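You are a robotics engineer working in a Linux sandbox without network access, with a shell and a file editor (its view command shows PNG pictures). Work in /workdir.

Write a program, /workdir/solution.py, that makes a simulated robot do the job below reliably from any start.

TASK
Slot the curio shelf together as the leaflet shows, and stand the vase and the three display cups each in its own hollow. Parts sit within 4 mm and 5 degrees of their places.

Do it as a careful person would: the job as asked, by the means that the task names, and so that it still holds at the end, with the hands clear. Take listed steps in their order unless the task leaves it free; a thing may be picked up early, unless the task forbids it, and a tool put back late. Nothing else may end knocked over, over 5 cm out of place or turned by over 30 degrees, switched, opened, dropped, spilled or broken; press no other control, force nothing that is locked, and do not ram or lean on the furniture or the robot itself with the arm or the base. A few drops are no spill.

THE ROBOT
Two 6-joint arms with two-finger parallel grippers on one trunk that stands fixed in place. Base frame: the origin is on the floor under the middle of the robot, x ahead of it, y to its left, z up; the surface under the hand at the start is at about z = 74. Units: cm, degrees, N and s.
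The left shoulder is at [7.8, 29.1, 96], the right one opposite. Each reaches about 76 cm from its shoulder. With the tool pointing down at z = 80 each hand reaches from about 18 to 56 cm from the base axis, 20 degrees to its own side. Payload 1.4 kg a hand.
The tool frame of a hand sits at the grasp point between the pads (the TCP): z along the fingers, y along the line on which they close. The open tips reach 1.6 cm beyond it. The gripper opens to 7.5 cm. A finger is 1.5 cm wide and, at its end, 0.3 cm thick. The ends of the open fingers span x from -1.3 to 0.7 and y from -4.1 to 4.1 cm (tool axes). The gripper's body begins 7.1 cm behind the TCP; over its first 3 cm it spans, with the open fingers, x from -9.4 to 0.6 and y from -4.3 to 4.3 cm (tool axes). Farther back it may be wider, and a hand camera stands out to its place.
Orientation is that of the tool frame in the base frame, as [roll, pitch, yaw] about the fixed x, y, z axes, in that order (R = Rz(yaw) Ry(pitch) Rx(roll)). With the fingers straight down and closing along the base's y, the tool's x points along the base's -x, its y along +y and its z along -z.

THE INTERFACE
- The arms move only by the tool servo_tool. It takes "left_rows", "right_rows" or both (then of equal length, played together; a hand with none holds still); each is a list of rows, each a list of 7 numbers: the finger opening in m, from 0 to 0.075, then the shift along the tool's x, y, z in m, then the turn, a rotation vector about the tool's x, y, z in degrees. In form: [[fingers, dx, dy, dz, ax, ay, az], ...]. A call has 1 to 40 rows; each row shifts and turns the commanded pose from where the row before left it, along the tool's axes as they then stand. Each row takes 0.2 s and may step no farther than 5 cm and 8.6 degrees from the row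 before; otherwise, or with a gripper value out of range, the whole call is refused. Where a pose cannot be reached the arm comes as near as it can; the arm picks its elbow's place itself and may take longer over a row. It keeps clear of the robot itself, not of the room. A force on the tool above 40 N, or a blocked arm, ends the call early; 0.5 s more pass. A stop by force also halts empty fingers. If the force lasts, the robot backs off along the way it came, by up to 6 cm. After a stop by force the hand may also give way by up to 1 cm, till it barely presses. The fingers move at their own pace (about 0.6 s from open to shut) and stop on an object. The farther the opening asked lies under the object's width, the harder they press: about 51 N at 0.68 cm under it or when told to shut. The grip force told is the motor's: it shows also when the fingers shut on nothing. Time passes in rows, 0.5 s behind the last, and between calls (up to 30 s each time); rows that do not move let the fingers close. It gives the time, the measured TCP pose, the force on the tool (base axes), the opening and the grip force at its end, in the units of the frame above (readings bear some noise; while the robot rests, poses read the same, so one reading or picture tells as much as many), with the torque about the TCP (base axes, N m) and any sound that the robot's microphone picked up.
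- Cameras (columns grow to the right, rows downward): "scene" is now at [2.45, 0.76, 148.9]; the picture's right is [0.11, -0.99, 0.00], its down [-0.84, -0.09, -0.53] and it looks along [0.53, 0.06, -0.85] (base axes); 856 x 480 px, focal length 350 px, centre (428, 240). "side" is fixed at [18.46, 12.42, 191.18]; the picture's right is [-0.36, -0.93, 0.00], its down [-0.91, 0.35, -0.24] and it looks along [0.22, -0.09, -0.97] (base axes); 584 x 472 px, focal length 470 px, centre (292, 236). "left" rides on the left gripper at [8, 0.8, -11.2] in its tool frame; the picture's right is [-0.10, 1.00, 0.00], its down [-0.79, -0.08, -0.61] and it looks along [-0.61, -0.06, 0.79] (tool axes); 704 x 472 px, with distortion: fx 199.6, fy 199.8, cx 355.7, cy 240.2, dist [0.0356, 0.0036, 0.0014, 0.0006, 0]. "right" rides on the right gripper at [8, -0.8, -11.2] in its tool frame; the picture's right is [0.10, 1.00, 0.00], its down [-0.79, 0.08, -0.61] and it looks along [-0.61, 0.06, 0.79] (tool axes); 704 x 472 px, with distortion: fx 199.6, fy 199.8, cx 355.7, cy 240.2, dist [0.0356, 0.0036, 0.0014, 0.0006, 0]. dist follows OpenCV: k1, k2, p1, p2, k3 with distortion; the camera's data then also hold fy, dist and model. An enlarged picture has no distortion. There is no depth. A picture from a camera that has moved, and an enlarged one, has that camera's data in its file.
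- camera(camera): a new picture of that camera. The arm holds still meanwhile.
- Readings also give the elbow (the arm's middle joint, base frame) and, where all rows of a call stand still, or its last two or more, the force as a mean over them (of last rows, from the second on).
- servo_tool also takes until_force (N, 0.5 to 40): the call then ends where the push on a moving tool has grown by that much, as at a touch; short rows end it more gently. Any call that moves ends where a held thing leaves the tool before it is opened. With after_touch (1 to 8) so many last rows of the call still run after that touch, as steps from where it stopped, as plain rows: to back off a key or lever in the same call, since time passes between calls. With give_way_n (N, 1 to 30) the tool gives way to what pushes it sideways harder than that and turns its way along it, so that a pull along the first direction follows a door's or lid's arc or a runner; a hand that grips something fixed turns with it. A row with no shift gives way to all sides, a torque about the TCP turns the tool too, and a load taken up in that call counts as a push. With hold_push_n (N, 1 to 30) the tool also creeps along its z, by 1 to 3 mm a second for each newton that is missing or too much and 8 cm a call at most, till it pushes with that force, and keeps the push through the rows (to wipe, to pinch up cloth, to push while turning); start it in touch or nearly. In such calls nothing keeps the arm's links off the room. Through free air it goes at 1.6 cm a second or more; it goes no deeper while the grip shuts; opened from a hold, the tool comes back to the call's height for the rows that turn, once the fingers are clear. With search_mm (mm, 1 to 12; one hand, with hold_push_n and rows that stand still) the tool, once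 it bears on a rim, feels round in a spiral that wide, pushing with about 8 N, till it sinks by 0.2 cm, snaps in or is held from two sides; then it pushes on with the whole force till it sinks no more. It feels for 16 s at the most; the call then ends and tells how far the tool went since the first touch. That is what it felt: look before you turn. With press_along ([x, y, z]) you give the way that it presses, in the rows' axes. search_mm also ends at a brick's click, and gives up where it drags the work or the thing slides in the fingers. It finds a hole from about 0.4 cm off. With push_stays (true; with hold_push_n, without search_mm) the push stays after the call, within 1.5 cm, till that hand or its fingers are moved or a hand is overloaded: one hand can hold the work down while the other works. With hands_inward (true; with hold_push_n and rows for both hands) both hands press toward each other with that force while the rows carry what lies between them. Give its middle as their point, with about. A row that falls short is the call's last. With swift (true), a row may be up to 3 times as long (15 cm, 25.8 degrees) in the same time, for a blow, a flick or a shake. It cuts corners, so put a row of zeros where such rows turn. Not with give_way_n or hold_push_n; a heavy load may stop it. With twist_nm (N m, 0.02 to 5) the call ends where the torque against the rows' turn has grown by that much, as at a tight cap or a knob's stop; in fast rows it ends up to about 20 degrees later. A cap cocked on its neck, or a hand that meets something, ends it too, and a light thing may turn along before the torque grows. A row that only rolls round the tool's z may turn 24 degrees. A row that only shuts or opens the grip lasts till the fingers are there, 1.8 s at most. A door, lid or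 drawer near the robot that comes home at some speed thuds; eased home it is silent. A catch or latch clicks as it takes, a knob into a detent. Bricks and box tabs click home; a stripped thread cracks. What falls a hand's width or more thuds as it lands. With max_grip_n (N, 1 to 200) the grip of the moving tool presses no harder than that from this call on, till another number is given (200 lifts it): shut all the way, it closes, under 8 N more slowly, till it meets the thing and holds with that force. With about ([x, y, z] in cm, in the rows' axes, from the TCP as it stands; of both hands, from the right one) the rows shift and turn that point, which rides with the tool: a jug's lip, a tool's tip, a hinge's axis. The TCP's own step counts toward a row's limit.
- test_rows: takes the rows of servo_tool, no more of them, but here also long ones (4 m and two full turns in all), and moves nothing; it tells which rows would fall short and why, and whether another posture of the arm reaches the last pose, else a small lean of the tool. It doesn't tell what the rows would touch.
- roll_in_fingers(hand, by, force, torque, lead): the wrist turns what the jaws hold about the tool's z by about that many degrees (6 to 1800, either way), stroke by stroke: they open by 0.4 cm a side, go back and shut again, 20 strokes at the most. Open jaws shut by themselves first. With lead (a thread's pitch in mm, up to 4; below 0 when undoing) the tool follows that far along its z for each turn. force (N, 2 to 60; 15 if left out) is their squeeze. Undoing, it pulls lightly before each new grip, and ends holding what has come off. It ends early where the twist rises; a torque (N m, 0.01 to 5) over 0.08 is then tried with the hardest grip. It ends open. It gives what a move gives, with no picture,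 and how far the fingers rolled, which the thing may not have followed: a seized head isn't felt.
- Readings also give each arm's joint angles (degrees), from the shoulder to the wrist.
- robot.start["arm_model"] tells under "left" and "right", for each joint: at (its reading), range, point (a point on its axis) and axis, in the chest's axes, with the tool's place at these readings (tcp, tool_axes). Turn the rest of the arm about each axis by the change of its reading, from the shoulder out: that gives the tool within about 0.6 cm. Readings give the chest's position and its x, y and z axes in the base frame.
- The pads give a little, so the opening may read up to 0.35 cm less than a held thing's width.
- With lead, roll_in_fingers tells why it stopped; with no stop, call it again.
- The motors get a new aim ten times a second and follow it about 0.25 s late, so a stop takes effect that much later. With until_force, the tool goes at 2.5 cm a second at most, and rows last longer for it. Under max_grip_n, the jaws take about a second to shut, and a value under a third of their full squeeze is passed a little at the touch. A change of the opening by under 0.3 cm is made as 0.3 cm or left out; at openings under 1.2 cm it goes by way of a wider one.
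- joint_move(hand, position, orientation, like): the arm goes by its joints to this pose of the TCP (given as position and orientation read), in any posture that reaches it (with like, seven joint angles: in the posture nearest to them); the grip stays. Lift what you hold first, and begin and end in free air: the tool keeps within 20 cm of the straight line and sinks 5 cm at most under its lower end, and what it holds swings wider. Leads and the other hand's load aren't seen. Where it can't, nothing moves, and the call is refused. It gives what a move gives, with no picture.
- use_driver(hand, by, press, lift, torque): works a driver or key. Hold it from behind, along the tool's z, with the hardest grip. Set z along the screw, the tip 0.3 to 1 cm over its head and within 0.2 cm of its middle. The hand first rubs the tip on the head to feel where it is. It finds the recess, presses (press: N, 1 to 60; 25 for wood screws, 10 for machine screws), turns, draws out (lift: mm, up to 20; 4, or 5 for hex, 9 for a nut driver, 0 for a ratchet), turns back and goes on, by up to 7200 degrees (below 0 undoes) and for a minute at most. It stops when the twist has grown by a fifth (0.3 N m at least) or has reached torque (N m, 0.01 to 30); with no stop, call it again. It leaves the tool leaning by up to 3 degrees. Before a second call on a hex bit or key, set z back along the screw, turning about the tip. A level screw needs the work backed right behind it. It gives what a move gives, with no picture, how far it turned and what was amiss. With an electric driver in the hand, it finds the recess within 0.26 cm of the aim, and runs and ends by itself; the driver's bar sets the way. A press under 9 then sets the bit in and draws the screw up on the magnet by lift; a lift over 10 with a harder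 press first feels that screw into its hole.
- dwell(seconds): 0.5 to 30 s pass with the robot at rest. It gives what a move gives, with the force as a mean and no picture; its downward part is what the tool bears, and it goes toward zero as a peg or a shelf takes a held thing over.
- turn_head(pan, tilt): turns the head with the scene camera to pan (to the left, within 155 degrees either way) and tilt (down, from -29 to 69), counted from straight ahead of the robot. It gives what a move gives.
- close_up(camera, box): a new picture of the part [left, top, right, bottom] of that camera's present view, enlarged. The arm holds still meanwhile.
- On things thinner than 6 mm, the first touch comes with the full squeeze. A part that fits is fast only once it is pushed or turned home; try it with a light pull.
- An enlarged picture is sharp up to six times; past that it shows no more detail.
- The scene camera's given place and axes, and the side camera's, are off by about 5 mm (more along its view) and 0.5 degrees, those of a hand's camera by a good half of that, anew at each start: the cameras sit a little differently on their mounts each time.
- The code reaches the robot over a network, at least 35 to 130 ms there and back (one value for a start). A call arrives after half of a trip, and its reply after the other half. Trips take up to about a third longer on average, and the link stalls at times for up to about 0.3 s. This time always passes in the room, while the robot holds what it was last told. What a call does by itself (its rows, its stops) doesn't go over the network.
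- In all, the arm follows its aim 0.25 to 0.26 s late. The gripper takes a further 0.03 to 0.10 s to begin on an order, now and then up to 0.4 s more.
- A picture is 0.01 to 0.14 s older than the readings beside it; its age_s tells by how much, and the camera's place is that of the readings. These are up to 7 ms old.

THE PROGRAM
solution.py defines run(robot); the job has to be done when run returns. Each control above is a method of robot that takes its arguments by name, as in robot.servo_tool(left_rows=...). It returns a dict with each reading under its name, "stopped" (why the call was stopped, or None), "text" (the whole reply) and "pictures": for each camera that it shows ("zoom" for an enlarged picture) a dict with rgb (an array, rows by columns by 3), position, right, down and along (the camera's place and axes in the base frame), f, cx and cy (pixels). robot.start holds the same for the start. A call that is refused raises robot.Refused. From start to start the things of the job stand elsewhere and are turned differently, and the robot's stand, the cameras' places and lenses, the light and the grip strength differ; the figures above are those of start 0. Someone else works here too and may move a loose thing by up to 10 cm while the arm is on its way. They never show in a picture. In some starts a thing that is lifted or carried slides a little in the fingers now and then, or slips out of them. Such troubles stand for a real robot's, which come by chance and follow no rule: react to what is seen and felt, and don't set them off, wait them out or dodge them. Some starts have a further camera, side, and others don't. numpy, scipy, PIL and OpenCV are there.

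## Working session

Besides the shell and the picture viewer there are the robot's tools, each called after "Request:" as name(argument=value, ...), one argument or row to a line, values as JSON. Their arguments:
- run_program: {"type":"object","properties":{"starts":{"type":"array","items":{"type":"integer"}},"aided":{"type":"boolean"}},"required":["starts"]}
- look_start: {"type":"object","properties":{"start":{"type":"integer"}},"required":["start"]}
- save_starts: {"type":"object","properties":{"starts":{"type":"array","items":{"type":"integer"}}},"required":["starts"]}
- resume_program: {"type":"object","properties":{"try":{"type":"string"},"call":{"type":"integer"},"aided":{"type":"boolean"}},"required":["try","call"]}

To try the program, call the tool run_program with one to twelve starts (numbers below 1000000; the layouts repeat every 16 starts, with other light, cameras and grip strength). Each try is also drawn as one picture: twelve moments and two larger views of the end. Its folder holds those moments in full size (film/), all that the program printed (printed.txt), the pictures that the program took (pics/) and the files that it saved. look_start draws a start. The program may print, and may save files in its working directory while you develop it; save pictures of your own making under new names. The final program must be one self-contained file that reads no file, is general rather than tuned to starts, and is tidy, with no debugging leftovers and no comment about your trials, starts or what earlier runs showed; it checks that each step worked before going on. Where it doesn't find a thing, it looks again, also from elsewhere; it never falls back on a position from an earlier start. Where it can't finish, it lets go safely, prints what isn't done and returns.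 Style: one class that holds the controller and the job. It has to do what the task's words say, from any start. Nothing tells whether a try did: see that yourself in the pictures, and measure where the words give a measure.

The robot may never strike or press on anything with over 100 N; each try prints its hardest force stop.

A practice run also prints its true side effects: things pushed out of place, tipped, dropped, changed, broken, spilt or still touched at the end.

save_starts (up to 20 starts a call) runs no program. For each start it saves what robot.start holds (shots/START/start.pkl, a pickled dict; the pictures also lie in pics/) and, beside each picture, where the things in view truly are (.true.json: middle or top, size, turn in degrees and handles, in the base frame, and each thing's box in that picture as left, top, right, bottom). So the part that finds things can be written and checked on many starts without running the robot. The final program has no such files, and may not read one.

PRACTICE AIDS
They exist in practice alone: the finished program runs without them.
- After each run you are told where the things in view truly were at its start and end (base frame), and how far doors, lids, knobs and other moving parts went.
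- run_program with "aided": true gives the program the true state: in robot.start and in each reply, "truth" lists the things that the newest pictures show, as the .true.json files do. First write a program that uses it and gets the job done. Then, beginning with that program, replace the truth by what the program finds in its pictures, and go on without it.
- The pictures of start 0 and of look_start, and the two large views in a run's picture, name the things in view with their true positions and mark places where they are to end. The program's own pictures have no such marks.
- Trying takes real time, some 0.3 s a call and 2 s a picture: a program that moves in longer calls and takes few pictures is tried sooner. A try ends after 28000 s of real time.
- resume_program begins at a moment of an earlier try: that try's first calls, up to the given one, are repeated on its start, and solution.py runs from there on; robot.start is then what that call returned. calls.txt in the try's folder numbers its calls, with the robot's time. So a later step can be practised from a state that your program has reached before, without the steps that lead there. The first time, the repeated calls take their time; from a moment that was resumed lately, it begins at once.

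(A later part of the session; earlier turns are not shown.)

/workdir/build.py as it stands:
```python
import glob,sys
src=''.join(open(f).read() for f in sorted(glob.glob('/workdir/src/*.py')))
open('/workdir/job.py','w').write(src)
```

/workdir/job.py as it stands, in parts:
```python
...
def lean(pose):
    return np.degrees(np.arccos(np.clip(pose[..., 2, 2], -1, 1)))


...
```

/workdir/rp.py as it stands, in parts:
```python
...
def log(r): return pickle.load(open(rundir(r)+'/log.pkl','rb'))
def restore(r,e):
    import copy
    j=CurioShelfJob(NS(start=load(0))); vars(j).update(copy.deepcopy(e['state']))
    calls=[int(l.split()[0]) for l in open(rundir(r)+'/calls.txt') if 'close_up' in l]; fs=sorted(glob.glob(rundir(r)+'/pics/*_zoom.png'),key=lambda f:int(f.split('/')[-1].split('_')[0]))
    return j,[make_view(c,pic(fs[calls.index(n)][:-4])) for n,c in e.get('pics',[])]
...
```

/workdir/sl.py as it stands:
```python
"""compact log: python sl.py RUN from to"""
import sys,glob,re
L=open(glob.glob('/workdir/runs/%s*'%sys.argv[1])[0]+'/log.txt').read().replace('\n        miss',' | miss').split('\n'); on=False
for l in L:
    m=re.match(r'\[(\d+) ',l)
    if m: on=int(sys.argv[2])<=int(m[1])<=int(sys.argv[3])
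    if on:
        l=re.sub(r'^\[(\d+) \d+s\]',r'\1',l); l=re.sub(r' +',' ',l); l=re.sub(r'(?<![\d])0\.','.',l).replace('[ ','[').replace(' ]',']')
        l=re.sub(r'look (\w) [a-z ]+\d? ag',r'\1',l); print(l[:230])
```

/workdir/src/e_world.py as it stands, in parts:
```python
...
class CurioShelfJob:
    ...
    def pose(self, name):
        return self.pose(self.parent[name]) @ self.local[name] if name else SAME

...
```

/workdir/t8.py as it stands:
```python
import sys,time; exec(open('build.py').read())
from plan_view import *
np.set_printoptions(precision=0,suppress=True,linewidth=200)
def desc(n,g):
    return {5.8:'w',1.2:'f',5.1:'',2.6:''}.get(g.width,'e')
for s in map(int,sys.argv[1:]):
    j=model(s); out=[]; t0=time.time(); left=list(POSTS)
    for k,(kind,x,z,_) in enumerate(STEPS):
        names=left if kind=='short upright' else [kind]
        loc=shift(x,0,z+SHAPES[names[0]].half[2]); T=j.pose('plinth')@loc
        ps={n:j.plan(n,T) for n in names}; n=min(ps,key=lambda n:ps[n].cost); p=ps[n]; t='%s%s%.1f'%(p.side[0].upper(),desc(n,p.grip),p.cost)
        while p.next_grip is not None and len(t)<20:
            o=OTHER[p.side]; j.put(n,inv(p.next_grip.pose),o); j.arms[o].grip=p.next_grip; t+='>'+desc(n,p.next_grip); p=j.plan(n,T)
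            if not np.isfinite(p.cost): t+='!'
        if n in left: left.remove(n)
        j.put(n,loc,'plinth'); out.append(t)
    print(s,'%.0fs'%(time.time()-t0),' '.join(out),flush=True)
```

```bash
cd /workdir; python ins.py 022 | cut -c1-200 | head -70
```

```text
49 19 l short upright OK h2.05,2.05@-.06,.05 e-.02,.12,-.05|h1.05,1.04@.13,.03|p3i|h.03,.04@.19,.01|h.00,.01@.03,.01
49 52 r short upright FAIL h1.85,1.86@-.06,-.01 e-.09,-.05,.06|h1.49,1.46@.11,.16|p3R|h1.48,1.41@-.21,.61
49 69 r short upright OK h2.27,2.24@-.18,-.14 e-.06,-.02,.06|h1.14,1.10@-.04,.03|p3i|h.08,.01@.09,.07|h.00,.00@-.00,.05
49 103 r tall upright OK h1.89,1.89@-.02,-.01 e-.06,.07,-.01|h1.19,1.21@.01,.03|p3R|h.09,.12@-.13,-.06|h-.00,.01@-.05,-.01
49 155 r medium board OK h2.02,1.98@-.11,-.02 e-.03,.07,.01|h1.14,1.18@-.02,.04|p3R|h.34,.04@-.23,-.17|p6i|h.05,.08@-.10,-.08|h.02,.00@-.04,-.03
49 274 l short upright OK h2.05,2.07@-.10,.04 e-.08,-.06,.06|h1.04,1.04@-.04,.07|p3i|h-.04,-.03@-.10,.01|h.02,.02@.06,-.03
49 322 r long board OK h2.06,1.85@-.05,.05 e-.12,.00,-.04|h1.08,1.08@-.10,.06|p3i|h.01,-.01@-.11,.13|h-.00,-.04@-.09,.00
49 402 l short upright OK h2.02,1.98@-.10,-.04 e-.07,-.00,-.02|h1.12,1.08@-.10,.01|p3i|h.09,.05@-.08,.04|h-.01,-.01@-.04,.05
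49 457 l short upright OK h1.83,1.83@-.09,-.00 e.09,.14,.01|h1.07,1.28@-.44,.04|p3R|h-.12,.20@-.61,.14|h.01,.01@-.00,-.01
49 507 r short board OK h2.10,2.19@-.10,-.00 e-.05,.06,-.06|h.77,.80@-.01,.02|p3i|h.01,.03@-.06,-.06|h-.01,-.04@-.05,-.05
52 21 l short upright OK h1.74,1.72@-.13,.08 e-.14,.01,.03|h1.27,1.23@-.03,-.06|p3R|h.54,.47@.09,-.15|p6i|h.09,.03@.12,-.13|h.00,.00@-.00,-.03
52 56 l short upright OK h2.02,2.00@-.11,.03 e-.08,.01,.01|h1.09,.83@-.41,-.06|p3i|h.16,-.10@-.33,-.07|h.00,-.00@-.01,-.04
52 108 l tall upright OK h2.06,2.06@-.13,.04 e-.06,-.02,-.04|h1.07,1.11@.03,.05|p3i|h-.04,-.01@.10,.05|h.01,.00@.02,.01
52 159 r medium board OK h1.88,1.95@-.12,-.04 e-.03,-.01,.02|h1.32,1.30@-.09,-.00|p3R|h.09,.25@-.08,-.38|h.01,.01@-.01,-.01
52 223 l vase FAIL h.73,.73@-.36,-.27 e.08,-.21,.03
56 30 l short upright OK h1.96,1.96@-.05,.03 e.03,-.09,.06|h.88,.90@-.03,-.03|p3i|h-.03,.02@-.07,-.05|h-.01,-.01@.02,-.01
56 61 l short upright OK h1.91,1.93@-.25,-.01 e-.02,.01,.02|h1.13,1.15@-.04,-.10|p3i|h.09,.11@.05,-.05|h.01,.01@.01,-.04
56 95 r tall upright OK h2.06,2.06@-.14,.00 e.06,.01,-.04|h.96,.95@-.08,.01|p3i|h.05,.01@.03,.01|h.01,.01@.01,.01
56 145 r medium board OK h1.86,1.84@-.14,-.04 e-.01,-.03,.06|h1.21,1.30@-.11,.03|p3R|h.17,.09@-.13,-.18|h-.01,.02@-.01,-.02
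56 247 l short upright OK h2.06,2.03@-.10,-.11 e.02,-.20,.15|h1.02,.96@-.01,-.04|p3i|h.18,.05@.09,-.06|h.00,-.00@.06,-.00
56 295 r long board OK h1.99,1.88@-.10,.06 e-.02,-.01,.03|h1.19,1.31@-.09,.06|p3R|h.28,.07@-.27,-.13|h.03,-.02@-.04,-.07
56 373 l short upright OK h1.91,1.94@-.19,-.01 e-.04,.02,.01|h1.12,1.12@-.06,-.02|p3i|h.07,.04@.10,-.03|h.00,.00@-.02,-.02
56 422 l short upright OK h1.94,1.89@-.04,-.05 e-.09,-.11,.00|h.89,.82@-.03,-.05|p3i|h-.14,.01@-.60,.10|h.01,.01@.04,-.04
56 503 r short board OK h2.13,2.15@-.15,-.00 e-.13,-.00,-.06|h.81,.84@-.03,-.03|p3i|h-.01,-.03@.07,.01|h.01,-.01@.03,-.01
57 37 l short upright OK h1.99,2.01@-.20,.02 e.00,.03,-.00|h.89,.90@.04,-.01|p3i|h-.04,-.04@.11,.03|h-.00,.00@-.01,.00
57 74 r short upright OK h2.05,2.04@-.04,-.00 e-.10,-.12,-.06|h1.21,1.22@-.08,-.00|p3R|h.07,.07@-.24,.08|h.00,.00@-.02,.04
57 111 r tall upright OK h2.23,2.23@-.05,-.05 e-.03,-.02,.03|h.92,.91@-.07,.04|p3i|h.02,.02@.04,.04|h-.00,.00@.00,.02
57 155 r medium board OK h2.00,2.06@-.12,.06 e-.04,.12,.04|h1.21,1.40@-.06,.11|p3R|h.30,.13@-.14,-.39|h.01,.03@.04,.00
57 276 l short upright OK h1.98,1.96@-.03,.03 e-.02,-.14,-.12|h1.20,1.15@.10,-.03|p3R|h.05,.07@-.44,.06|h-.01,-.01@.01,.02
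57 329 r long board OK h2.00,2.00@-.07,.04 e.02,.05,-.00|h1.25,1.34@-.12,.10|p3R|h.25,-.04@-.21,-.06|h.02,-.02@-.02,-.05
57 360 l yellow cup OK h.97,.97@-.10,.08 e.03,.10,.04|h.23,.23@-.07,-.01|p2R|h.30,.30@-.11,-.62|p3R|h.01,.01@.04,-.24|h-.06,-.06@.23,-.21
57 398 r short upright FAIL h2.97,2.95@.41,.17 e-.09,.02,.04|h1.46,1.47@-.50,-.28|h1.25,1.26@-.06,.01|h1.17,1.13@.06,.05|p3R|h1.38,1.37@-.64,.17
57 415 r short upright FAIL h2.49,2.49@-.17,-.12 e-.09,-.30,-.12|h1.15,1.13@-.21,-.05|p3R|h1.28,1.24@.20,.05|p6R|h1.24,1.20@-.06,.01|p10R|h-.17,.03@-.62,-.09|h-.25,.05@-.83,.01
57 467 l short upright OK h2.18,2.16@-.12,.08 e-.05,.04,-.04|h1.16,1.11@-.04,.02|p3R|h-.01,.11@-.29,-.02|h.01,.01@-.01,.01
57 523 l short upright OK h1.98,1.99@-.05,.11 e.09,.04,-.02|h1.24,1.27@-.08,.01|p3R|h.00,.22@-.26,-.05|h.01,.01@-.03,-.02
57 582 r short board OK h1.93,1.94@-.08,.08 e-.08,.24,.03|h1.23,1.32@-.08,.06|p3R|h.16,-.01@-.08,-.04|h.02,-.02@-.04,-.03
59 17 l short upright OK h2.12,2.11@-.04,-.03 e-.08,.08,.01|h.91,.86@.16,.06|p3i|h.05,.05@.09,.00|h-.01,-.01@.02,.04
59 50 r short upright OK h1.85,1.84@-.16,-.07 e-.14,-.17,-.05|h1.14,1.13@-.22,.07|p3i|h.17,.17@-.35,.19|h.00,.00@-.02,.04
59 87 r tall upright OK h2.08,2.08@-.05,-.00 e.02,-.09,-.02|h.82,.80@-.08,-.03|p3i|h.11,.06@-.04,.00|h-.00,-.00@.00,-.01
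59 151 l medium board OK h2.08,2.12@-.06,.08 e.00,-.04,.10|h1.15,1.14@.07,.06|p3i|h.01,.05@.04,.05|h.01,.03@.04,.04
59 242 l short upright OK h1.98,1.97@-.19,-.13 e.02,-.26,-.13|h1.16,1.12@-.25,-.06|p3R|h-.09,.02@-.54,.08|h-.01,-.01@.00,.03
59 305 r long board OK h1.94,1.95@-.17,-.09 e.07,.03,-.05|h1.18,1.36@-.10,.06|p3R|h.07,.02@-.14,-.16|h-.00,-.03@-.03,-.06
59 372 r short upright FAIL h3.71,3.69@-.23,-.18 e-.06,.15,-.02|h1.27,1.30@-.03,.00|h1.21,1.25@-.04,.07|p3R|h1.37,1.43@-.83,.04
59 387 r short upright FAIL h1.99,1.99@-.10,.03 e-.02,.03,-.03|h1.19,1.18@-.05,-.04|p3R|h1.28,1.37@-.90,.28
59 407 r short upright OK h2.01,1.99@.00,.01 e.02,-.10,-.10|h1.01,1.07@-.23,.02|p3i|h-.10,.01@-.33,.03|h-.00,-.00@.00,.03
59 438 r short upright OK h4.75,4.43@.50,-.25 e-.05,.10,-.04|h1.56,1.58@-.48,.37|h1.25,1.24@-.06,.02|h1.11,1.11@.01,.05|p3i|h-.04,.26@-.55,-.05|h-.03,-.03@.05,-.03
59 491 r short board OK h1.83,1.82@-.17,.05 e-.04,.20,-.08|h1.28,1.35@-.06,-.00|p3R|h.15,.01@.03,-.06|h.00,-.01@.00,-.05
60 17 r short upright OK h1.92,1.90@-.13,-.04 e.01,.17,.01|h.97,.97@.00,-.00|p3i|h.03,.05@.06,-.08|h-.00,.01@.04,-.02
60 50 r short upright OK h2.10,2.09@-.10,-.01 e.07,-.09,-.21|h.88,.88@-.01,.04|p3i|h.01,.01@-.05,-.00|h.01,.01@.00,-.02
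60 83 r tall upright OK h1.92,1.92@-.03,-.16 e.33,-.22,.12|h1.27,1.30@.12,.25|p3R|h.05,.12@.24,.15|h.02,.01@-.00,.01
60 148 r medium board OK h2.06,2.00@-.08,.03 e.03,.09,.03|h.98,.89@-.02,.02|p3i|h.11,.02@.05,-.05|h.07,.02@.05,-.02
60 239 r short upright OK h1.96,1.95@-.23,-.04 e.09,.12,.08|h1.31,1.32@-.10,.10|p3R|h.50,.46@-.27,.03|p6i|h.07,.07@-.18,.06|h-.02,-.01@-.02,.03
60 301 r long board OK h2.11,1.94@-.04,-.05 e.06,-.01,-.08|h1.25,1.05@-.09,.01|p3R|h-.07,.09@-.07,-.37|h-.01,-.02@-.02,-.00
60 365 r short upright OK h2.40,2.40@-.20,-.02 e.11,.08,-.00|h1.21,1.23@-.09,.08|p3R|h.20,.01@-.35,-.03|h-.01,-.01@-.03,-.01
60 399 l short upright OK h2.01,2.03@-.10,.04 e.08,-.12,-.00|h.85,.87@.00,.04|p3i|h-.02,-.02@.05,-.05|h.03,.02@-.00,-.02
61 17 l short upright OK h2.04,2.04@-.00,.10 e.00,-.10,.04|h.92,.93@.02,.02|p3i|h.06,.05@.13,.02|h.00,-.01@.02,.03
61 51 l short upright OK h2.07,2.07@-.11,.00 e-.00,-.01,-.03|h.74,.96@-.34,.03|p3i|h-.10,.12@-.27,.09|h-.00,-.00@-.01,.01
61 90 r tall upright OK h2.15,2.15@-.02,-.06 e-.03,.19,-.25|h.84,.82@-.01,-.07|p3i|h-.07,-.10@.09,-.03|h-.00,.00@-.00,.01
61 143 r medium board FAIL h1.99,1.99@-.08,-.05 e-.04,.10,-.11|h1.31,1.44@-.10,.05|p3R|h1.42,1.40@-.48,.35
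61 157 r medium board OK h2.15,2.08@.05,.01 e-.01,.04,.01|h.93,.90@.01,.04|p3i|h.00,.03@-.01,-.04|h.02,.05@-.01,-.01
61 220 l vase OK h.78,.78@.01,-.04 e.06,.03,-.02|h.28,.28@.11,-.10|p2R|h.06,.06@-.17,.08|h-.01,-.01@-.07,.03
61 257 l short upright OK h1.88,1.82@-.04,-.12 e-.00,-.04,-.06|h1.21,1.12@.10,-.07|p3R|h.09,.08@-.06,.09|h.01,.01@-.10,.04
61 308 r long board OK h1.94,2.09@-.20,.00 e.10,.02,.02|h1.20,1.28@-.24,.04|p3R|h.10,.09@-.23,.03|h.02,-.01@-.03,-.05
61 389 l short upright OK h1.94,1.94@-.02,-.00 e.01,-.04,.02|h.86,.86@-.04,-.01|p3i|h.15,.12@.02,-.01|h-.00,-.00@-.01,-.00
61 426 r short upright OK h2.46,2.41@-.02,.04 e.08,-.15,-.07|h1.23,1.18@-.12,-.02|p3R|h-.03,.09@-.50,-.05|h.00,.00@-.03,-.02
61 493 l short board OK h1.96,1.97@-.00,-.04 e.13,.05,-.02|h1.09,1.08@.00,.01|p3i|h-.02,.02@.08,-.07|h.02,-.00@.03,-.08
62 17 r short upright OK h1.99,2.00@-.07,.02 e.14,-.25,-.21|h.85,.84@-.08,.02|p3i|h-.02,-.02@-.01,.01|h-.00,.01@.04,.02
62 48 r short upright OK h2.16,2.15@-.10,.17 e.03,.00,.06|h1.11,1.12@.05,.08|p3i|h.09,.11@.15,.04|h-.00,-.00@-.01,.00
62 85 r tall upright OK h2.13,2.13@-.05,-.03 e.09,.18,.03|h1.26,1.27@-.18,-.10|p3R|h.14,.11@-.44,-.10|h.02,.02@-.01,.01
62 161 r medium board OK h2.14,2.07@-.02,.04 e.01,-.06,.01|h.92,.84@-.03,.03|p3i|h.02,.05@-.05,.04|h.00,.02@-.01,.04
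```

```bash
cd /workdir; cat rp.py; python build.py; time OMP_NUM_THREADS=1 timeout 560 python seq.py -v 022 | cut -c1-170
```

```text
"""replay: python rp.py RUN [call numbers] -> overlays in v/a.png (before=red, after=green)"""
import sys,glob,pickle,cv2,numpy as np
exec(open('/workdir/build.py').read())
from job import *; from lib0 import load,pic; from mont import mont; from types import SimpleNamespace as NS
np.set_printoptions(precision=2,suppress=True,linewidth=200)
def rundir(r): return glob.glob('/workdir/runs/%s*'%r)[0]
def log(r): return pickle.load(open(rundir(r)+'/log.pkl','rb'))
def restore(r,e):
    import copy
    j=CurioShelfJob(NS(start=load(0))); vars(j).update(copy.deepcopy(e['state']))
    calls=[int(l.split()[0]) for l in open(rundir(r)+'/calls.txt') if 'close_up' in l]; fs=sorted(glob.glob(rundir(r)+'/pics/*_zoom.png'),key=lambda f:int(f.split('/')[-1].split('_')[0]))
    return j,[make_view(c,pic(fs[calls.index(n)][:-4])) for n,c in e.get('pics',[])]
def overlay(j,view,z=1,g=.7,im=None,col=(0,255,0)):
    if im is None:
        im=np.ascontiguousarray((255*(view.rgb/255.)**g).astype(np.uint8)[:,:,::-1])
        if z!=1: im=cv2.resize(im,None,fx=z,fy=z,interpolation=cv2.INTER_CUBIC)
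    for n,(P,D) in j.visible_edges(view,j.parts()).items():
        for u in j.spots(view,carry(j.pose(n),P)):
            u=(u+.5)*z-.5; cv2.circle(im,(int(u[0]*16),int(u[1]*16)),12,col,-1,cv2.LINE_AA,4)
    return im
if __name__=='__main__':
    r=sys.argv[1]; ims=[]
    for e in log(r):
        if 'pics' in e and str(e['n']) in sys.argv[2:]:
            j,views=restore(r,e); j.local=e['after']
            for v in views:
                im=overlay(j,v); im=im if v.camera=='scene' else np.ascontiguousarray(im[::-1,::-1]); cv2.putText(im,str(e['n']),(5,20),0,.7,(0,255,255),2); ims.append(im)
    mont(ims,'/workdir/v/a.png',cols=2,g=1)
022_start49 471 short upright 5 ag 0.82 err [-0.03 -0.31 -0.18] chg [ 0.18  0.01 -0.18 -0.38  0.9  -0.03]
022_start49{'left': -0.43, 'right': 0.13} 31 mean [-0.03 -0.04  0.01  0.76] rms [0.07 0.1  0.05] >.2: 1

022_start52{'left': 0.23, 'right': -0.33} 14 mean [-0.06  0.    0.    0.73] rms [0.09 0.05 0.05] >.2: 0
022_start56 261 short upright 2 ag 0.61 err [ 0.01 -0.28  0.02] chg [-0.02  0.01  0.02  0.53  0.01  0.61]
022_start56 436 short upright 3 ag 0.71 err [-0.05 -0.45 -0.06] chg [ 0.26  0.01 -0.17  0.24  4.72  0.64]
022_start56{'left': 0.09, 'right': 0.21} 25 mean [ 0.   -0.09  0.04  0.75] rms [0.03 0.13 0.07] >.2: 2
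022_start57 282 short upright 3 ag 0.71 err [-0.02 -0.25 -0.04] chg [ 0.12  0.   -0.08 -0.1   4.02 -0.02]
022_start57 285 short upright 3 ag 0.76 err [-0.04 -0.25 -0.05] chg [ 0.05  0.02  0.05 -0.26  2.57  0.57]
022_start57 288 short upright 3 ag 0.66 err [-0.02 -0.21 -0.12] chg [-0.01  0.    0.01 -0.01 -0.36  0.08]
022_start57 291 short upright 3 ag 0.71 err [-0.07 -0.2  -0.11] chg [-0.    0.    0.    0.   -0.11  0.06]
022_start57 410 short upright 2 ag 0.73 err [-0.05 -0.22 -0.02] chg [ 0.16 -0.   -0.14 -0.56  5.57 -0.66]
022_start57 414 short upright 2 ag 0.74 err [-0.05 -0.24 -0.07] chg [ 0.18 -0.   -0.16 -0.54  6.12 -0.64]
022_start57 418 short upright 2 ag 0.73 err [-0.   -0.28 -0.06] chg [ 0.15 -0.   -0.14 -0.54  5.29 -0.58]
022_start57 421 short upright 2 ag 0.71 err [-0.06 -0.26 -0.01] chg [ 0.16 -0.   -0.15 -0.58  5.7  -0.55]
022_start57 424 short upright 2 ag 0.76 err [ 0.01 -0.31 -0.07] chg [ 0.06 -0.01 -0.06  0.97  1.72  0.33]
022_start57 427 short upright 2 ag 0.71 err [-0.04 -0.31 -0.11] chg [-0.02  0.    0.02  0.14 -0.64  0.22]
022_start57 430 short upright 2 ag 0.78 err [-0.04 -0.3  -0.11] chg [-0.01  0.    0.    0.16 -0.14  0.16]
022_start57 433 short upright 2 ag 0.75 err [ 0.04 -0.41 -0.14] chg [-0.    0.   -0.    0.16  0.13  0.14]
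022_start57 437 short upright 2 ag 0.75 err [ 0.03 -0.39 -0.08] chg [ 0.05 -0.03 -0.04  1.07  1.22 -0.17]
022_start57 441 short upright 2 ag 0.86 err [ 0.04 -0.39 -0.1 ] chg [ 0.04 -0.02 -0.02  0.84  0.6  -0.08]
022_start57 445 short upright 2 ag 0.79 err [ 0.05 -0.34 -0.1 ] chg [ 0.06 -0.   -0.12  0.28  2.76  0.16]
022_start57{'right': 0.31, 'left': 0.19} 45 mean [-0.03 -0.14 -0.03  0.73] rms [0.07 0.19 0.06] >.2: 15
022_start59 56 short upright 3 ag 0.80 err [-0.12 -0.24 -0.05] chg [ 0.17 -0.01 -0.11 -0.07  5.94 -0.41]
022_start59 59 short upright 3 ag 0.75 err [-0.18 -0.24  0.04] chg [ 0.01 -0.   -0.   -0.11  0.15 -0.13]
022_start59 65 short upright 3 ag 0.78 err [-0.23 -0.15 -0.06] chg [ 0.   -0.   -0.01  0.03  0.19 -0.04]
022_start59 69 short upright 3 ag 0.83 err [-0.23 -0.17 -0.02] chg [ 0.01  0.   -0.01 -0.01  0.2   0.01]
022_start59 245 short upright 4 ag 0.70 err [-0.04 -0.32 -0.12] chg [ 0.02 -0.   -0.01  0.02  0.46 -0.03]
022_start59 248 short upright 4 ag 0.69 err [ 0.05 -0.36 -0.07] chg [ 0.   -0.   -0.    0.03  0.13 -0.04]
022_start59 251 short upright 4 ag 0.69 err [-0.01 -0.3  -0.13] chg [-0.    0.    0.01 -0.04 -0.16  0.02]
022_start59 254 short upright 4 ag 0.79 err [-0.05 -0.34 -0.15] chg [ 0.    0.    0.   -0.04  0.09  0.07]
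022_start59 258 short upright 4 ag 0.74 err [-0.01 -0.34 -0.14] chg [ 0.01 -0.    0.    0.    0.08 -0.02]
022_start59{'left': -0.36, 'right': 0.11} 38 mean [-0.04 -0.08 -0.04  0.74] rms [0.08 0.16 0.06] >.2: 9
022_start60 56 short upright 1 ag 0.79 err [ 0.07 -0.08 -0.2 ] chg [ 0.02  0.   -0.    0.01  0.29  0.03]
022_start60 59 short upright 1 ag 0.76 err [ 0.05 -0.15 -0.22] chg [-0.02 -0.    0.01  0.04 -0.34 -0.03]
022_start60 63 short upright 1 ag 0.83 err [ 0.03 -0.21 -0.19] chg [ 0.01  0.01 -0.01  0.05  0.07  0.35]
022_start60 89 tall upright ag 0.72 err [ 0.3  -0.08  0.06] chg [-0.02  0.02  0.1  -0.4  -0.96  0.12]
022_start60 92 tall upright ag 0.75 err [ 0.32 -0.12  0.02] chg [-0.01 -0.    0.05 -0.23 -0.48 -0.07]
022_start60 95 tall upright ag 0.71 err [ 0.33 -0.2   0.12] chg [-0.   -0.    0.01 -0.1  -0.11 -0.06]
022_start60 98 tall upright ag 0.74 err [ 0.32 -0.08  0.08] chg [ 0.   -0.01 -0.01 -0.02  0.12 -0.07]
022_start60{'right': -0.05, 'left': 0.0} 32 mean [ 0.09 -0.   -0.    0.7 ] rms [0.13 0.1  0.08] >.2: 7
022_start61 93 tall upright ag 0.77 err [-0.05  0.28 -0.24] chg [-0.08  0.    0.08  0.07 -1.07  0.13]
022_start61 96 tall upright ag 0.75 err [ 0.03  0.25 -0.2 ] chg [-0.   -0.02  0.    0.22 -0.05  0.01]
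022_start61 99 tall upright ag 0.80 err [-0.08  0.18 -0.25] chg [ 0.    0.01 -0.01  0.09  0.05  0.18]
022_start61 102 tall upright ag 0.78 err [ 0.03  0.27 -0.27] chg [-0.   -0.01  0.    0.13 -0.05  0.05]
022_start61 106 tall upright ag 0.78 err [ 0.01  0.22 -0.18] chg [ 0.01 -0.   -0.01  0.09  0.09  0.06]
022_start61 429 short upright 2 ag 0.71 err [ 0.06 -0.28 -0.15] chg [-0.01  0.01  0.01 -0.01 -0.06  0.15]
022_start61 432 short upright 2 ag 0.76 err [ 0.02 -0.31 -0.13] chg [ 0.1  -0.   -0.09  0.24  2.26  0.08]
022_start61 435 short upright 2 ag 0.74 err [ 0.09 -0.33 -0.12] chg [ 0.12 -0.01 -0.1   0.27  2.61  0.  ]
022_start61{'left': -0.16, 'right': 0.04} 30 mean [-0.01 -0.02 -0.04  0.75] rms [0.05 0.16 0.12] >.2: 8
022_start62 20 short upright 1 ag 0.68 err [ 0.04 -0.19 -0.22] chg [-0.02  0.    0.   -0.11 -0.31  0.  ]
022_start62 23 short upright 1 ag 0.75 err [ 0.1 -0.2 -0.2] chg [ 0.   -0.    0.   -0.01  0.02 -0.04]
022_start62 30 short upright 1 ag 0.86 err [ 0.02 -0.23 -0.21] chg [ 0.01  0.   -0.01  0.04  0.22  0.13]
022_start62 94 tall upright ag 0.86 err [0.08 0.2  0.07] chg [ 0.01 -0.01 -0.02  0.04  0.23 -0.05]
022_start62 98 tall upright ag 0.85 err [0.08 0.27 0.03] chg [ 0.02 -0.01 -0.05 -0.05  0.52 -0.09]
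022_start62 370 short upright 4 ag 0.68 err [ 0.07  0.25 -0.06] chg [ 0.01 -0.   -0.   -0.03  0.09 -0.16]
022_start62 377 short upright 4 ag 0.75 err [ 0.08  0.31 -0.09] chg [ 0.01 -0.01 -0.   -0.01  0.07 -0.15]
022_start62 381 short upright 4 ag 0.80 err [ 0.05  0.25 -0.11] chg [ 0.    0.    0.03 -0.03  0.48  0.08]
022_start62 385 short upright 4 ag 0.82 err [ 0.1   0.28 -0.14] chg [0.   0.   0.03 0.17 0.39 0.16]
022_start62 389 short upright 4 ag 0.70 err [ 0.03  0.34 -0.16] chg [ 0.02 -0.01  0.    0.05  0.99 -0.34]
022_start62 392 short upright 4 ag 0.75 err [ 0.05  0.3  -0.11] chg [ 0.01 -0.01  0.02  0.04  0.53 -0.3 ]
022_start62 395 short upright 4 ag 0.69 err [ 0.06  0.3  -0.07] chg [-0.01 -0.01  0.03 -0.05  0.11 -0.42]
022_start62 398 short upright 4 ag 0.73 err [ 0.03  0.28 -0.08] chg [-0.01  0.01  0.03 -0.19  0.26  0.11]
022_start62 402 short upright 4 ag 0.72 err [ 0.07  0.37 -0.13] chg [ 0.    0.01  0.02 -0.15  0.53  0.12]
022_start62 406 short upright 4 ag 0.72 err [ 0.15  0.26 -0.1 ] chg [-0.1   0.    0.11  0.31 -2.14  0.22]
022_start62 409 short upright 4 ag 0.77 err [ 0.04  0.3  -0.08] chg [-0.    0.    0.03 -0.19  0.57 -0.12]
022_start62 412 short upright 4 ag 0.70 err [ 0.08  0.32 -0.1 ] chg [ 0.    0.    0.02 -0.15  0.61 -0.06]
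022_start62 416 short upright 4 ag 0.81 err [ 0.08  0.21 -0.1 ] chg [ 0.01  0.    0.01 -0.09  1.03 -0.02]
022_start62 439 short upright 5 ag 0.71 err [-0.07  0.26  0.06] chg [-0.29 -0.01  0.06  0.12 -5.97 -0.28]
022_start62 442 short upright 5 ag 0.62 err [-0.03  0.29  0.08] chg [ 0.    0.   -0.   -0.04  0.1   0.03]
022_start62 445 short upright 5 ag 0.69 err [-0.04  0.32  0.05] chg [ 0.01 -0.01 -0.   -0.29  0.18 -0.34]
022_start62 449 short upright 5 ag 0.72 err [ 0.    0.52 -0.1 ] chg [ 0.25  0.02 -0.02 -0.34  6.45  0.5 ]
022_start62{'right': -0.3, 'left': 0.06} 40 mean [ 0.05  0.16 -0.04  0.74] rms [0.07 0.23 0.1 ] >.2: 22
real	2m56.012s
user	5m2.898s
sys	0m1.610s
```

```bash
cd /workdir; python sl.py 022_start52 190 250; python ev2.py 021_start32 | cut -c1-1500
```

```text
190 l .77/.77 hand [.01 -. -.03] .0° part [-.02 -.02 -.] .0°
191 width 4.86 16.8
193 l .63/.69 hand [. .01 -.04] .0° part [.12 . -.11] .3°
193 PLACE left blue cup on plinth
197 l .66/.85 hand [.01 -.03 .1] .3° part [.16 .01 -.22] .4° err [-.1 .05 -.03] | miss .83 above [3.3 3.3] lean .9 at [-.81 -.17]
200 l .64/.83 hand [.02 -.03 .09] .1° part [.03 -.01 -.02] .2° err [-.02 .1 .01] | miss .18 above [.84 .84] lean .3 at [-.14 .11]
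203 l .64/.83 hand [-.05 .04 -.05] .2° part [-.02 .03 .02] .1° err [-.03 .06 .02] | miss .09 above [.03 .03] lean .4 at [.01 .09]
207 l .64/.83 hand [-.03 -.06 -.1] .1° part [.02 -.02 .02] .2° err [-.1 .05 .] | miss .05 above [.03 .03] lean .2 at [.05 .01]
207 placed real 615s robot 524s
212 SURVEY 2s missing [] built 5 off {}
212 TAKE left vase w 2.6 at [-.73 -.13 4.35] q [-12. 91. 22. -12. 88. -1.]
214 l .73/.73 hand [-.24 .1 .14] .5° part [-.02 -.01 .] .0°
216 l .71/.71 hand [-.02 .2 -.06] .9° part [. -.01 -.] .0°
218 l .65/.65 hand [-.03 -.01 .01] .0° part [.06 .02 -.] .0°
220 l .66/.66 hand [.07 -.14 .05] 1.2° part [-.01 . .] .0°
221 width 2.24 16.9
223 l .65/.65 hand [. . .] .0° part [.06 .01 -.17] 5.0°
223 PLACE left vase on plinth
226 l .64/.80 hand [.05 .03 -.07] .3° part [.09 .08 .03] 1.0° err [.07 -.25 -.05] | miss .43 above [4.15 4.15] lean .9 at [.42 -.08]
229 l .71/.77 hand [-. -.02 -.05] .1° part [.22 -. .02] 2.3° err [.08 -.25 -.04] | miss .32 above [.77 .77] lean 2.4 at [-.31 -.1]
232 l .71/.77 hand [-.01 .09 -.01] .3° part [-.01 -.01 -.07] 2.0° err [.05 -.18 .02] | miss .23 above [.93 .93] lean 1.6 at [-.22 .02]
235 l .77/.80 hand [. -.01 .] .1° part [.01 -. -.03] .4° err [.01 -.21 -.04] | miss .18 above [.96 .96] lean .3 at [-.18 .01]
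238 l .73/.80 hand [-.02 .02 -.02] .2° part [-. -. -.] .0° err [.07 -.22 -.03] | miss .26 above [.87 .87] lean 1.0 at [.23 -.12]
238 press 2 RIM
 ** call 239 long shelf board at [47.3 20.9 74.6] -96.0 nearest known [48. 20.8 74.6]
242 l .74/.79 hand [-. -.01 -.03] .2° part [-. -.01 -.] .1° err [-.02 -.18 .04] | miss .28 above [.84 .84] lean .9 at [-.24 .15]
242 press 3 RIM
246 l .72/.78 hand [.02 -.08 .08] .2° part [.01 .02 -.07] 1.3° err [.08 -.21 .03] | miss .45 above [.73 .73] lean 1.3 at [-.36 -.27]
247 NOT IN real 757s robot 647s
Setback: there is no free spot for the vase.
== 32 115(TL medium board) !! call 116 [stopped in row 6 (left hand): the held thing left the tool; the commanded pose is now the measured one] [-10.1, 13.3, 0.0, 136.6, 30.4, 73.0, -92.8] [-0.2, -10.9, 0.0, 74.3, 50.1, 89.9, 0.1]; 115 Setback: the left arm stopped: stopped in row 6 (left hand): the held thing left the tool; the commanded pose is now the measured one.; 123 S built 3; 158(PR medium board) wiggle; 297(PR long board) ** call 299 tall upright at [54.5 3.1 83.2] -93.0 nearest known [53.9 3.1 83.4]; 421(PR u2) NOT IN; 509(TL red cup) ** call 510 display cup at [40.9 46.3 75.5] 37.0 nearest known [40 46.5 75.5]; 530(PL red cup) S built 12; 530 Setback: the vase is out of reach.; 534 S built 12; 534 Setback: the vase is out of reach.; 538 S built 12; 538 Setback: the vase is out of reach.; 542 S built 12; 542 Setback: the vase is out of reach.; 546 S built 12; 546 Setback: the vase is out of reach.; 550 S built 12; 550 Setback: the vase is out of reach.; 554 S built 12; 554 Not in place: vase
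```

```bash
cd /workdir; python rp.py 022_start52 217 226 229 232 238 241; cat t27.py; cat plan_view.py
```

```text
import sys; from plan_view import *
ims=[]
for s in map(int,sys.argv[1:]):
    j=model(s); ims.append(top(j,str(s),k=5))
    print(s,{n:(j.pose(n)[:3,3].round(1).tolist(),round(float(heading(j.pose(n))))) for n in ['plinth','medium board','long board','short board','vase','red cup']})
mont(ims,'v/a.png',cols=2,g=1)
import pickle,cv2,numpy as np
from job import *; from lib0 import load; from mont import mont
from types import SimpleNamespace as NS
def model(s):
    j=CurioShelfJob(NS(start=load(s%16))); j.local,j.parent,j.room,j.bare=pickle.load(open(f'v/model{s%16+16}.pkl','rb')); j.room=[j.room[0],j.room[-1]]; return j
def top(j,tag='',k=3.3,extra=()):
    im=cv2.resize(np.uint8(np.clip(60+j.bare*120,0,230))[::-1,::-1],None,fx=k,fy=k,interpolation=cv2.INTER_NEAREST); im=np.dstack([im]*3)
    def px(P): return np.int32(np.c_[(69.5-P[:,1])*k,(95.5-P[:,0])*k])
    for n,P,c in [(n,j.pose(n),None) for n in j.parts()]+list(extra):
        col={'plinth':(60,40,90),'rack':(80,200,220),'leaflet':(255,255,255),'blue cup':(255,0,0),'red cup':(0,0,255),'yellow cup':(0,220,220),'vase':(255,200,255)}.get(n,(40,70,170))
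        h=cv2.convexHull(px(carry(P,SHAPES[n].cloud)))
        cv2.polylines(im,[h],True,c,1) if c else cv2.fillConvexPoly(im,h,col)
        if n in ONE_WAY: cv2.circle(im,tuple(map(int,px(carry(P,X*(SHAPES[n].half[0]-2)))[0])),3,c or (0,255,0),-1)
    cv2.putText(im,tag,(3,14),0,.5,(0,255,255)); return im
if __name__=='__main__': mont([top(model(s),str(s)) for s in range(16)],'v/a.png',cols=4,g=1)
```

View /workdir/v/a.png

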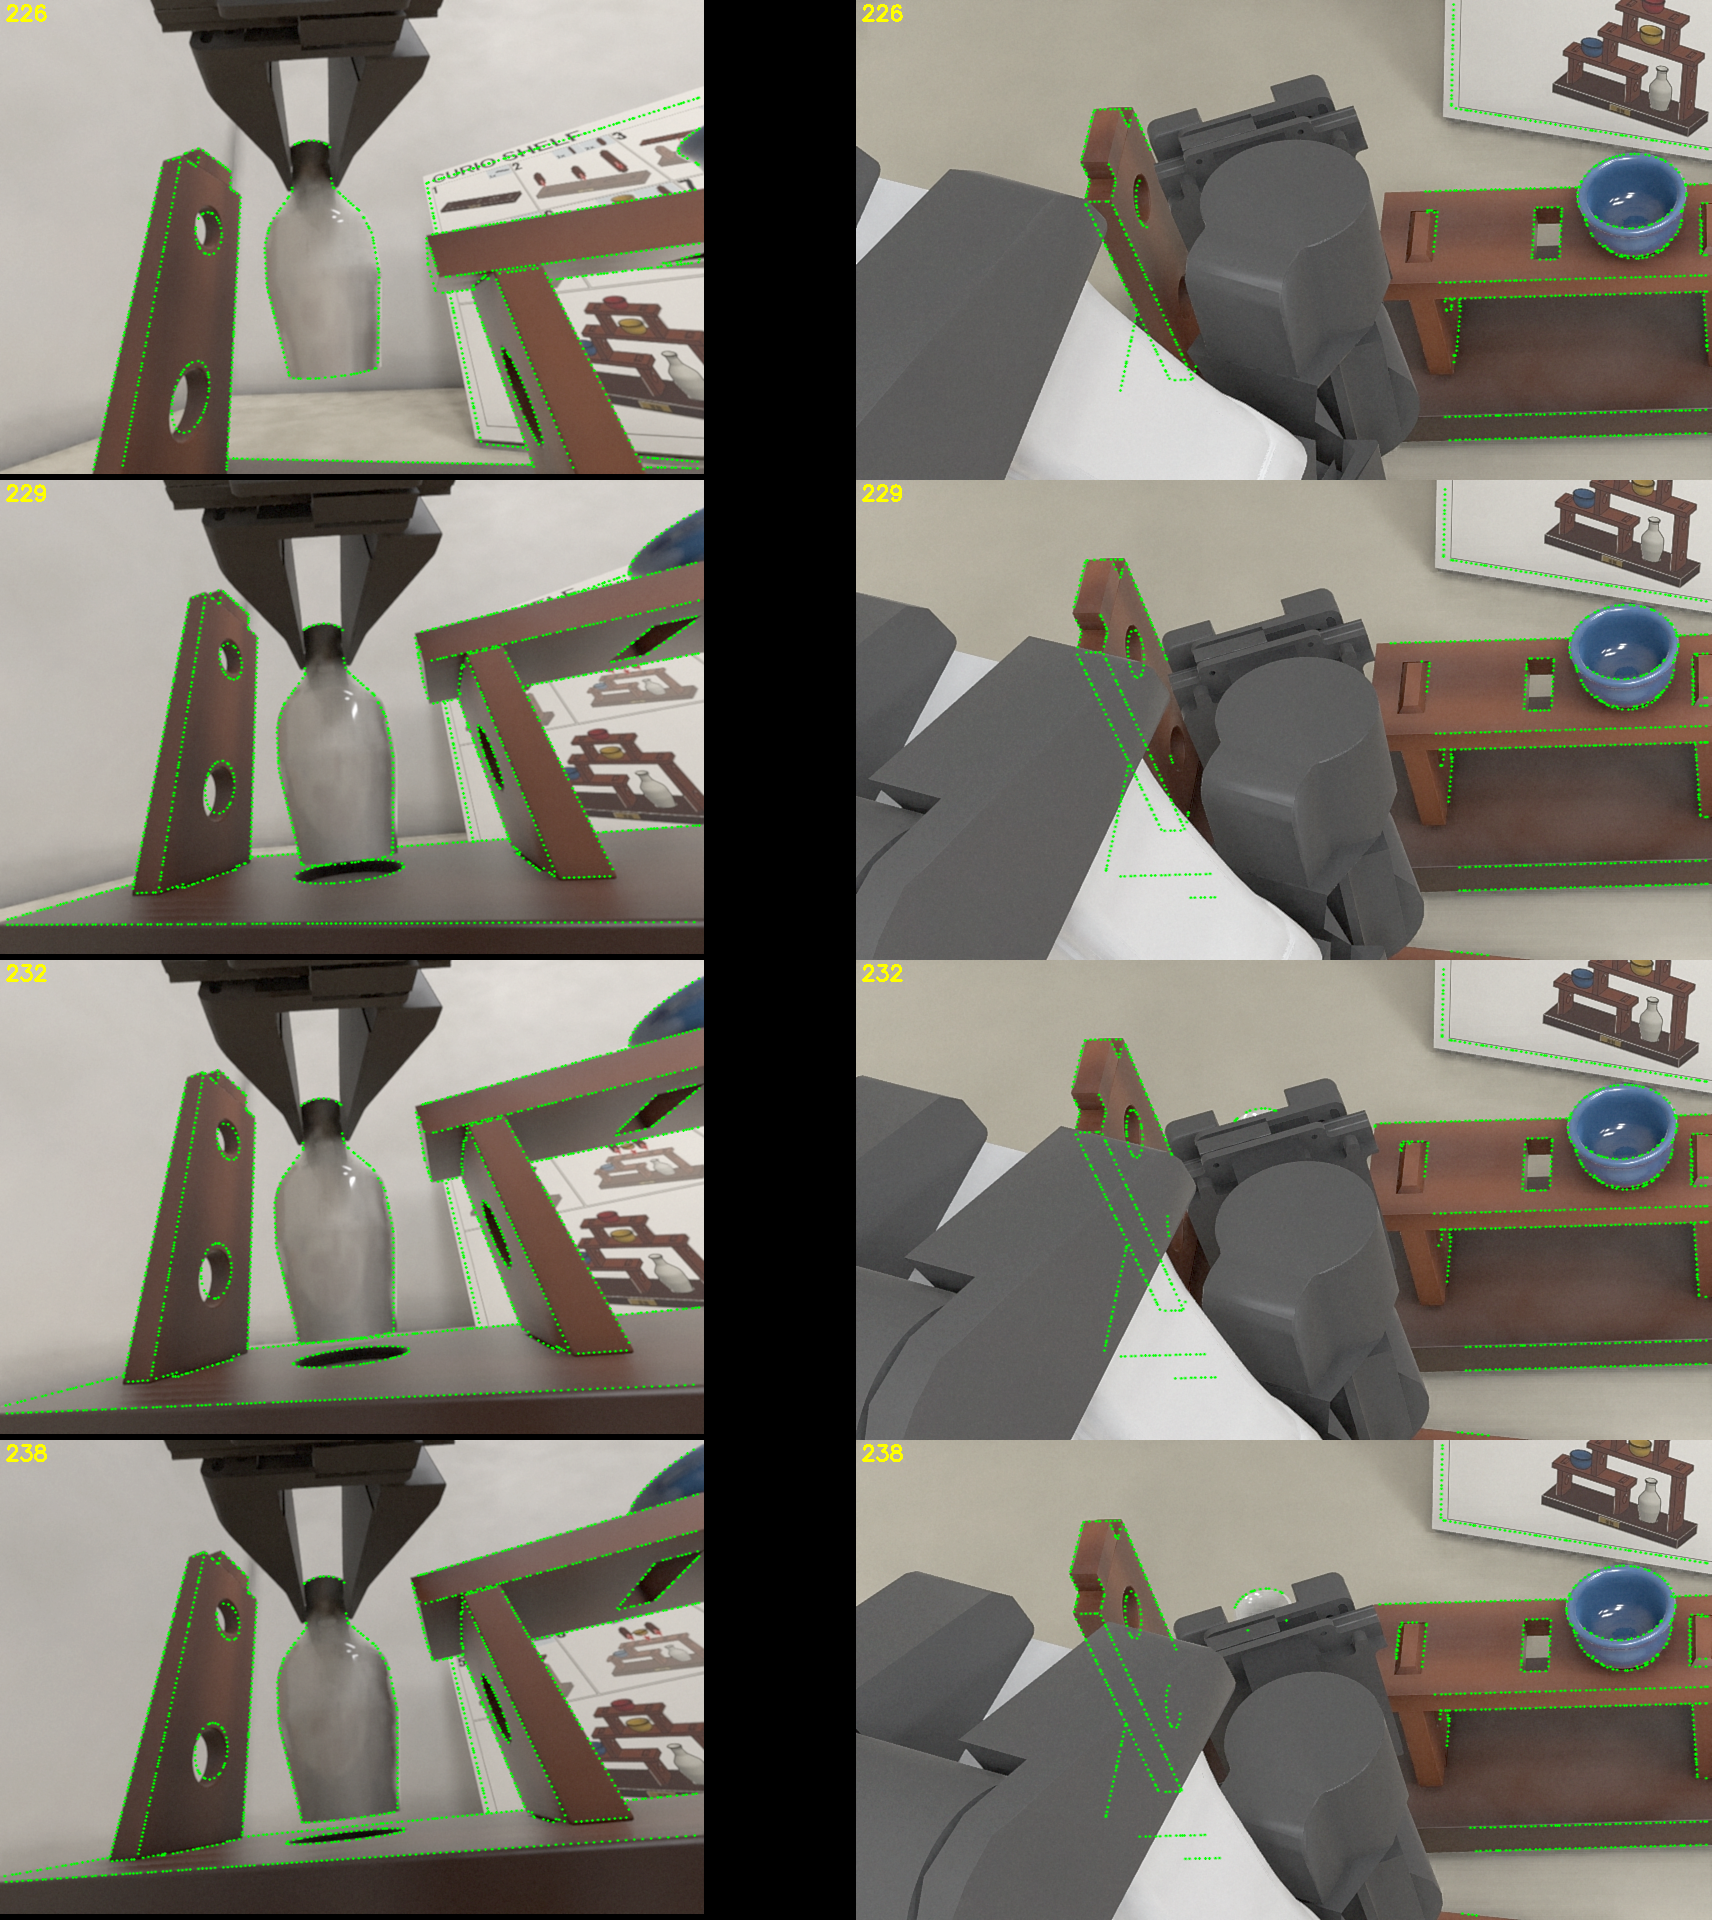

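```bash
cd /workdir; cat > t32.py <<'E'
from rp import *
r=sys.argv[1]; name=sys.argv[2]; import devjob
for e in log(r):
    if 'pics' in e and e['args'][1]==name:
        j,_=restore(r,{**e,'pics':[]}); j.local=e['after']; s=e['args'][0]
        t=[t for t in e['truth'] if t['name']==devjob.TRUE.get(name,'display cup')]
        t=min(t,key=lambda t:norm(t['centre']-j.pose(name)[:3,3])) if t else {}
        print(e['n'],j.parent[name],'hand tilt %.1f'%(180-lean(j.pose(s))),'part lean %.1f'%lean(j.pose(name)),j.pose(name)[:2,2]*57,'true',t.get('tilt'),t.get('centre'),j.pose(name)[:3,3],'grip',inv(j.pose(name))[:3]@j.pose(s)[:,3])
E
python t32.py 022_start52 vase;python t32.py 022_start61 vase; python t32.py 022_start57 vase; OMP_NUM_THREADS=1 python t8.py 20 | cut -c1-250
```

```text
214 None hand tilt 80.1 part lean 0.0 [0. 0.] true 0 [81.2, 45.4, 78.8] [81.24 44.03 78.8 ] grip [-5.37 -0.57 10.45]
216 None hand tilt 79.7 part lean 0.0 [0. 0.] true 0 [81.2, 45.4, 78.8] [81.24 44.02 78.8 ] grip [-5.11 -0.83  5.09]
218 None hand tilt 79.6 part lean 0.0 [0. 0.] true 0 [81.2, 45.4, 78.8] [81.3  44.05 78.8 ] grip [-1.43 -0.23  4.3 ]
220 None hand tilt 80.0 part lean 0.0 [0. 0.] true 0 [81.2, 45.4, 78.8] [81.28 44.05 78.8 ] grip [-1.25 -0.34  4.49]
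223 left hand tilt 75.8 part lean 8.4 [8.24 1.48] true 9 [80.2, 45.1, 79.4] [80.32 43.8  79.54] grip [-1.57 -0.29  3.49]
226 left hand tilt 85.5 part lean 0.9 [-0.56  0.67] true 1 [60.0, 25.3, 85.2] [60.19 24.24 85.15] grip [-0.67  1.55  3.56]
229 left hand tilt 85.1 part lean 2.4 [2.16 1.03] true 5 [59.5, 25.3, 81.8] [59.7  24.26 81.76] grip [-0.71  1.69  3.71]
232 left hand tilt 87.9 part lean 1.6 [1.54 0.41] true 3 [59.6, 25.4, 81.9] [59.73 24.33 81.92] grip [-0.72  1.75  3.63]
235 left hand tilt 89.5 part lean 0.3 [0.3  0.17] true 1 [59.5, 25.4, 82.0] [59.67 24.31 81.96] grip [-0.71  1.75  3.63]
238 left hand tilt 90.8 part lean 1.0 [-1.03 -0.02] true 1 [59.8, 25.2, 81.9] [59.97 24.15 81.87] grip [-0.7   1.74  3.62]
242 left hand tilt 90.6 part lean 0.9 [-0.48 -0.7 ] true 0 [59.4, 25.5, 81.8] [59.54 24.37 81.84] grip [-0.69  1.74  3.62]
246 left hand tilt 90.2 part lean 1.3 [ 1.2  -0.46] true 2 [59.4, 25.0, 81.7] [59.57 23.97 81.73] grip [-0.72  1.75  3.59]
211 None hand tilt 39.1 part lean 0.0 [-0. -0.] true 0 [48.1, 48.1, 78.8] [47.65 47.91 78.8 ] grip [-4.05 -0.43 12.52]
213 None hand tilt 40.0 part lean 0.0 [-0. -0.] true 0 [48.1, 48.1, 78.8] [47.62 47.89 78.8 ] grip [-3.19  0.13  8.59]
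215 None hand tilt 39.9 part lean 0.0 [-0. -0.] true 0 [48.1, 48.1, 78.8] [47.65 47.87 78.8 ] grip [-3.6  -0.07  8.39]
217 None hand tilt 40.2 part lean 0.0 [-0. -0.] true 0 [48.1, 48.1, 78.8] [47.64 47.84 78.8 ] grip [-0.69 -0.12  4.81]
220 left hand tilt 38.6 part lean 1.7 [1.43 0.9 ] true 2 [47.4, 47.8, 81.6] [47.01 47.54 81.7 ] grip [-0.37 -0.02  5.01]
223 left hand tilt 40.4 part lean 0.0 [ 0.04 -0.01] true 0 [59.6, 4.7, 84.4] [59.21  4.57 84.35] grip [-0.23 -0.42  5.04]
226 left hand tilt 39.7 part lean 0.9 [ 0.82 -0.32] true 1 [59.4, 4.4, 81.6] [58.95  4.28 81.54] grip [-0.25 -0.45  5.04]
229 left hand tilt 40.3 part lean 0.9 [ 0.88 -0.27] true 0 [59.5, 4.2, 81.7] [59.12  4.11 81.68] grip [-0.28 -0.5   5.03]
232 left hand tilt 41.1 part lean 0.3 [ 0.13 -0.27] true 1 [59.7, 4.2, 81.8] [59.37  4.06 81.78] grip [-0.32 -0.56  5.06]
235 left hand tilt 41.6 part lean 0.2 [-0.19 -0.15] true 1 [59.8, 4.1, 81.3] [59.44  4.01 81.28] grip [-0.31 -0.56  5.04]
239 left hand tilt 41.6 part lean 0.1 [0.07 0.06] true 0 [59.6, 4.3, 81.0] [59.19  4.2  81.06] grip [-0.28 -0.48  5.02]
243 plinth hand tilt 42.5 part lean 0.1 [ 0.13 -0.06] true 0 [59.6, 4.3, 81.0] [59.3   4.14 80.99] grip [-1.48 -3.01  8.68]
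209 None hand tilt 58.6 part lean 0.0 [-0. -0.] true 0 [45.6, 31.3, 78.8] [45.79 31.2  78.8 ] grip [-3.95 -2.3  11.55]
211 None hand tilt 59.6 part lean 0.0 [-0. -0.] true 0 [45.6, 31.3, 78.8] [45.72 31.08 78.8 ] grip [-3.27 -2.59  7.21]
213 None hand tilt 60.2 part lean 0.0 [-0. -0.] true 0 [45.6, 31.3, 78.8] [45.72 31.05 78.8 ] grip [-3.45 -2.76  6.77]
215 None hand tilt 60.4 part lean 0.0 [-0. -0.] true 0 [45.6, 31.3, 78.8] [45.76 31.02 78.8 ] grip [-0.42 -0.58  4.9 ]
218 left hand tilt 59.7 part lean 2.6 [ 1.96 -1.7 ] true 3 [45.0, 31.3, 82.4] [45.19 31.13 82.35] grip [-0.42 -0.43  4.86]
221 left hand tilt 59.2 part lean 1.4 [ 0.63 -1.21] true 2 [63.0, -4.3, 83.6] [63.11 -4.39 83.58] grip [-0.33 -0.63  4.92]
224 left hand tilt 60.5 part lean 0.5 [ 0.45 -0.26] true 0 [63.0, -4.7, 81.9] [63.07 -4.74 81.89] grip [-0.4  -0.69  4.9 ]
227 left hand tilt 60.7 part lean 0.8 [ 0.67 -0.46] true 0 [63.0, -4.8, 81.0] [63.08 -4.91 81.02] grip [-0.44 -0.75  4.87]
231 plinth hand tilt 60.6 part lean 0.0 [0.02 0.03] true 0 [63.0, -4.8, 81.0] [63.04 -4.8  81.  ] grip [-2.42 -4.29  6.3 ]
20 8s Lf0.9 Lf1.4 Rf5.5>f Lw6.2>f L0.6 L5.4 Lf1.8 Lw7.3>f L0.6 Lf4.7 Rf6.0>f Rw5.6>f L0.9
```

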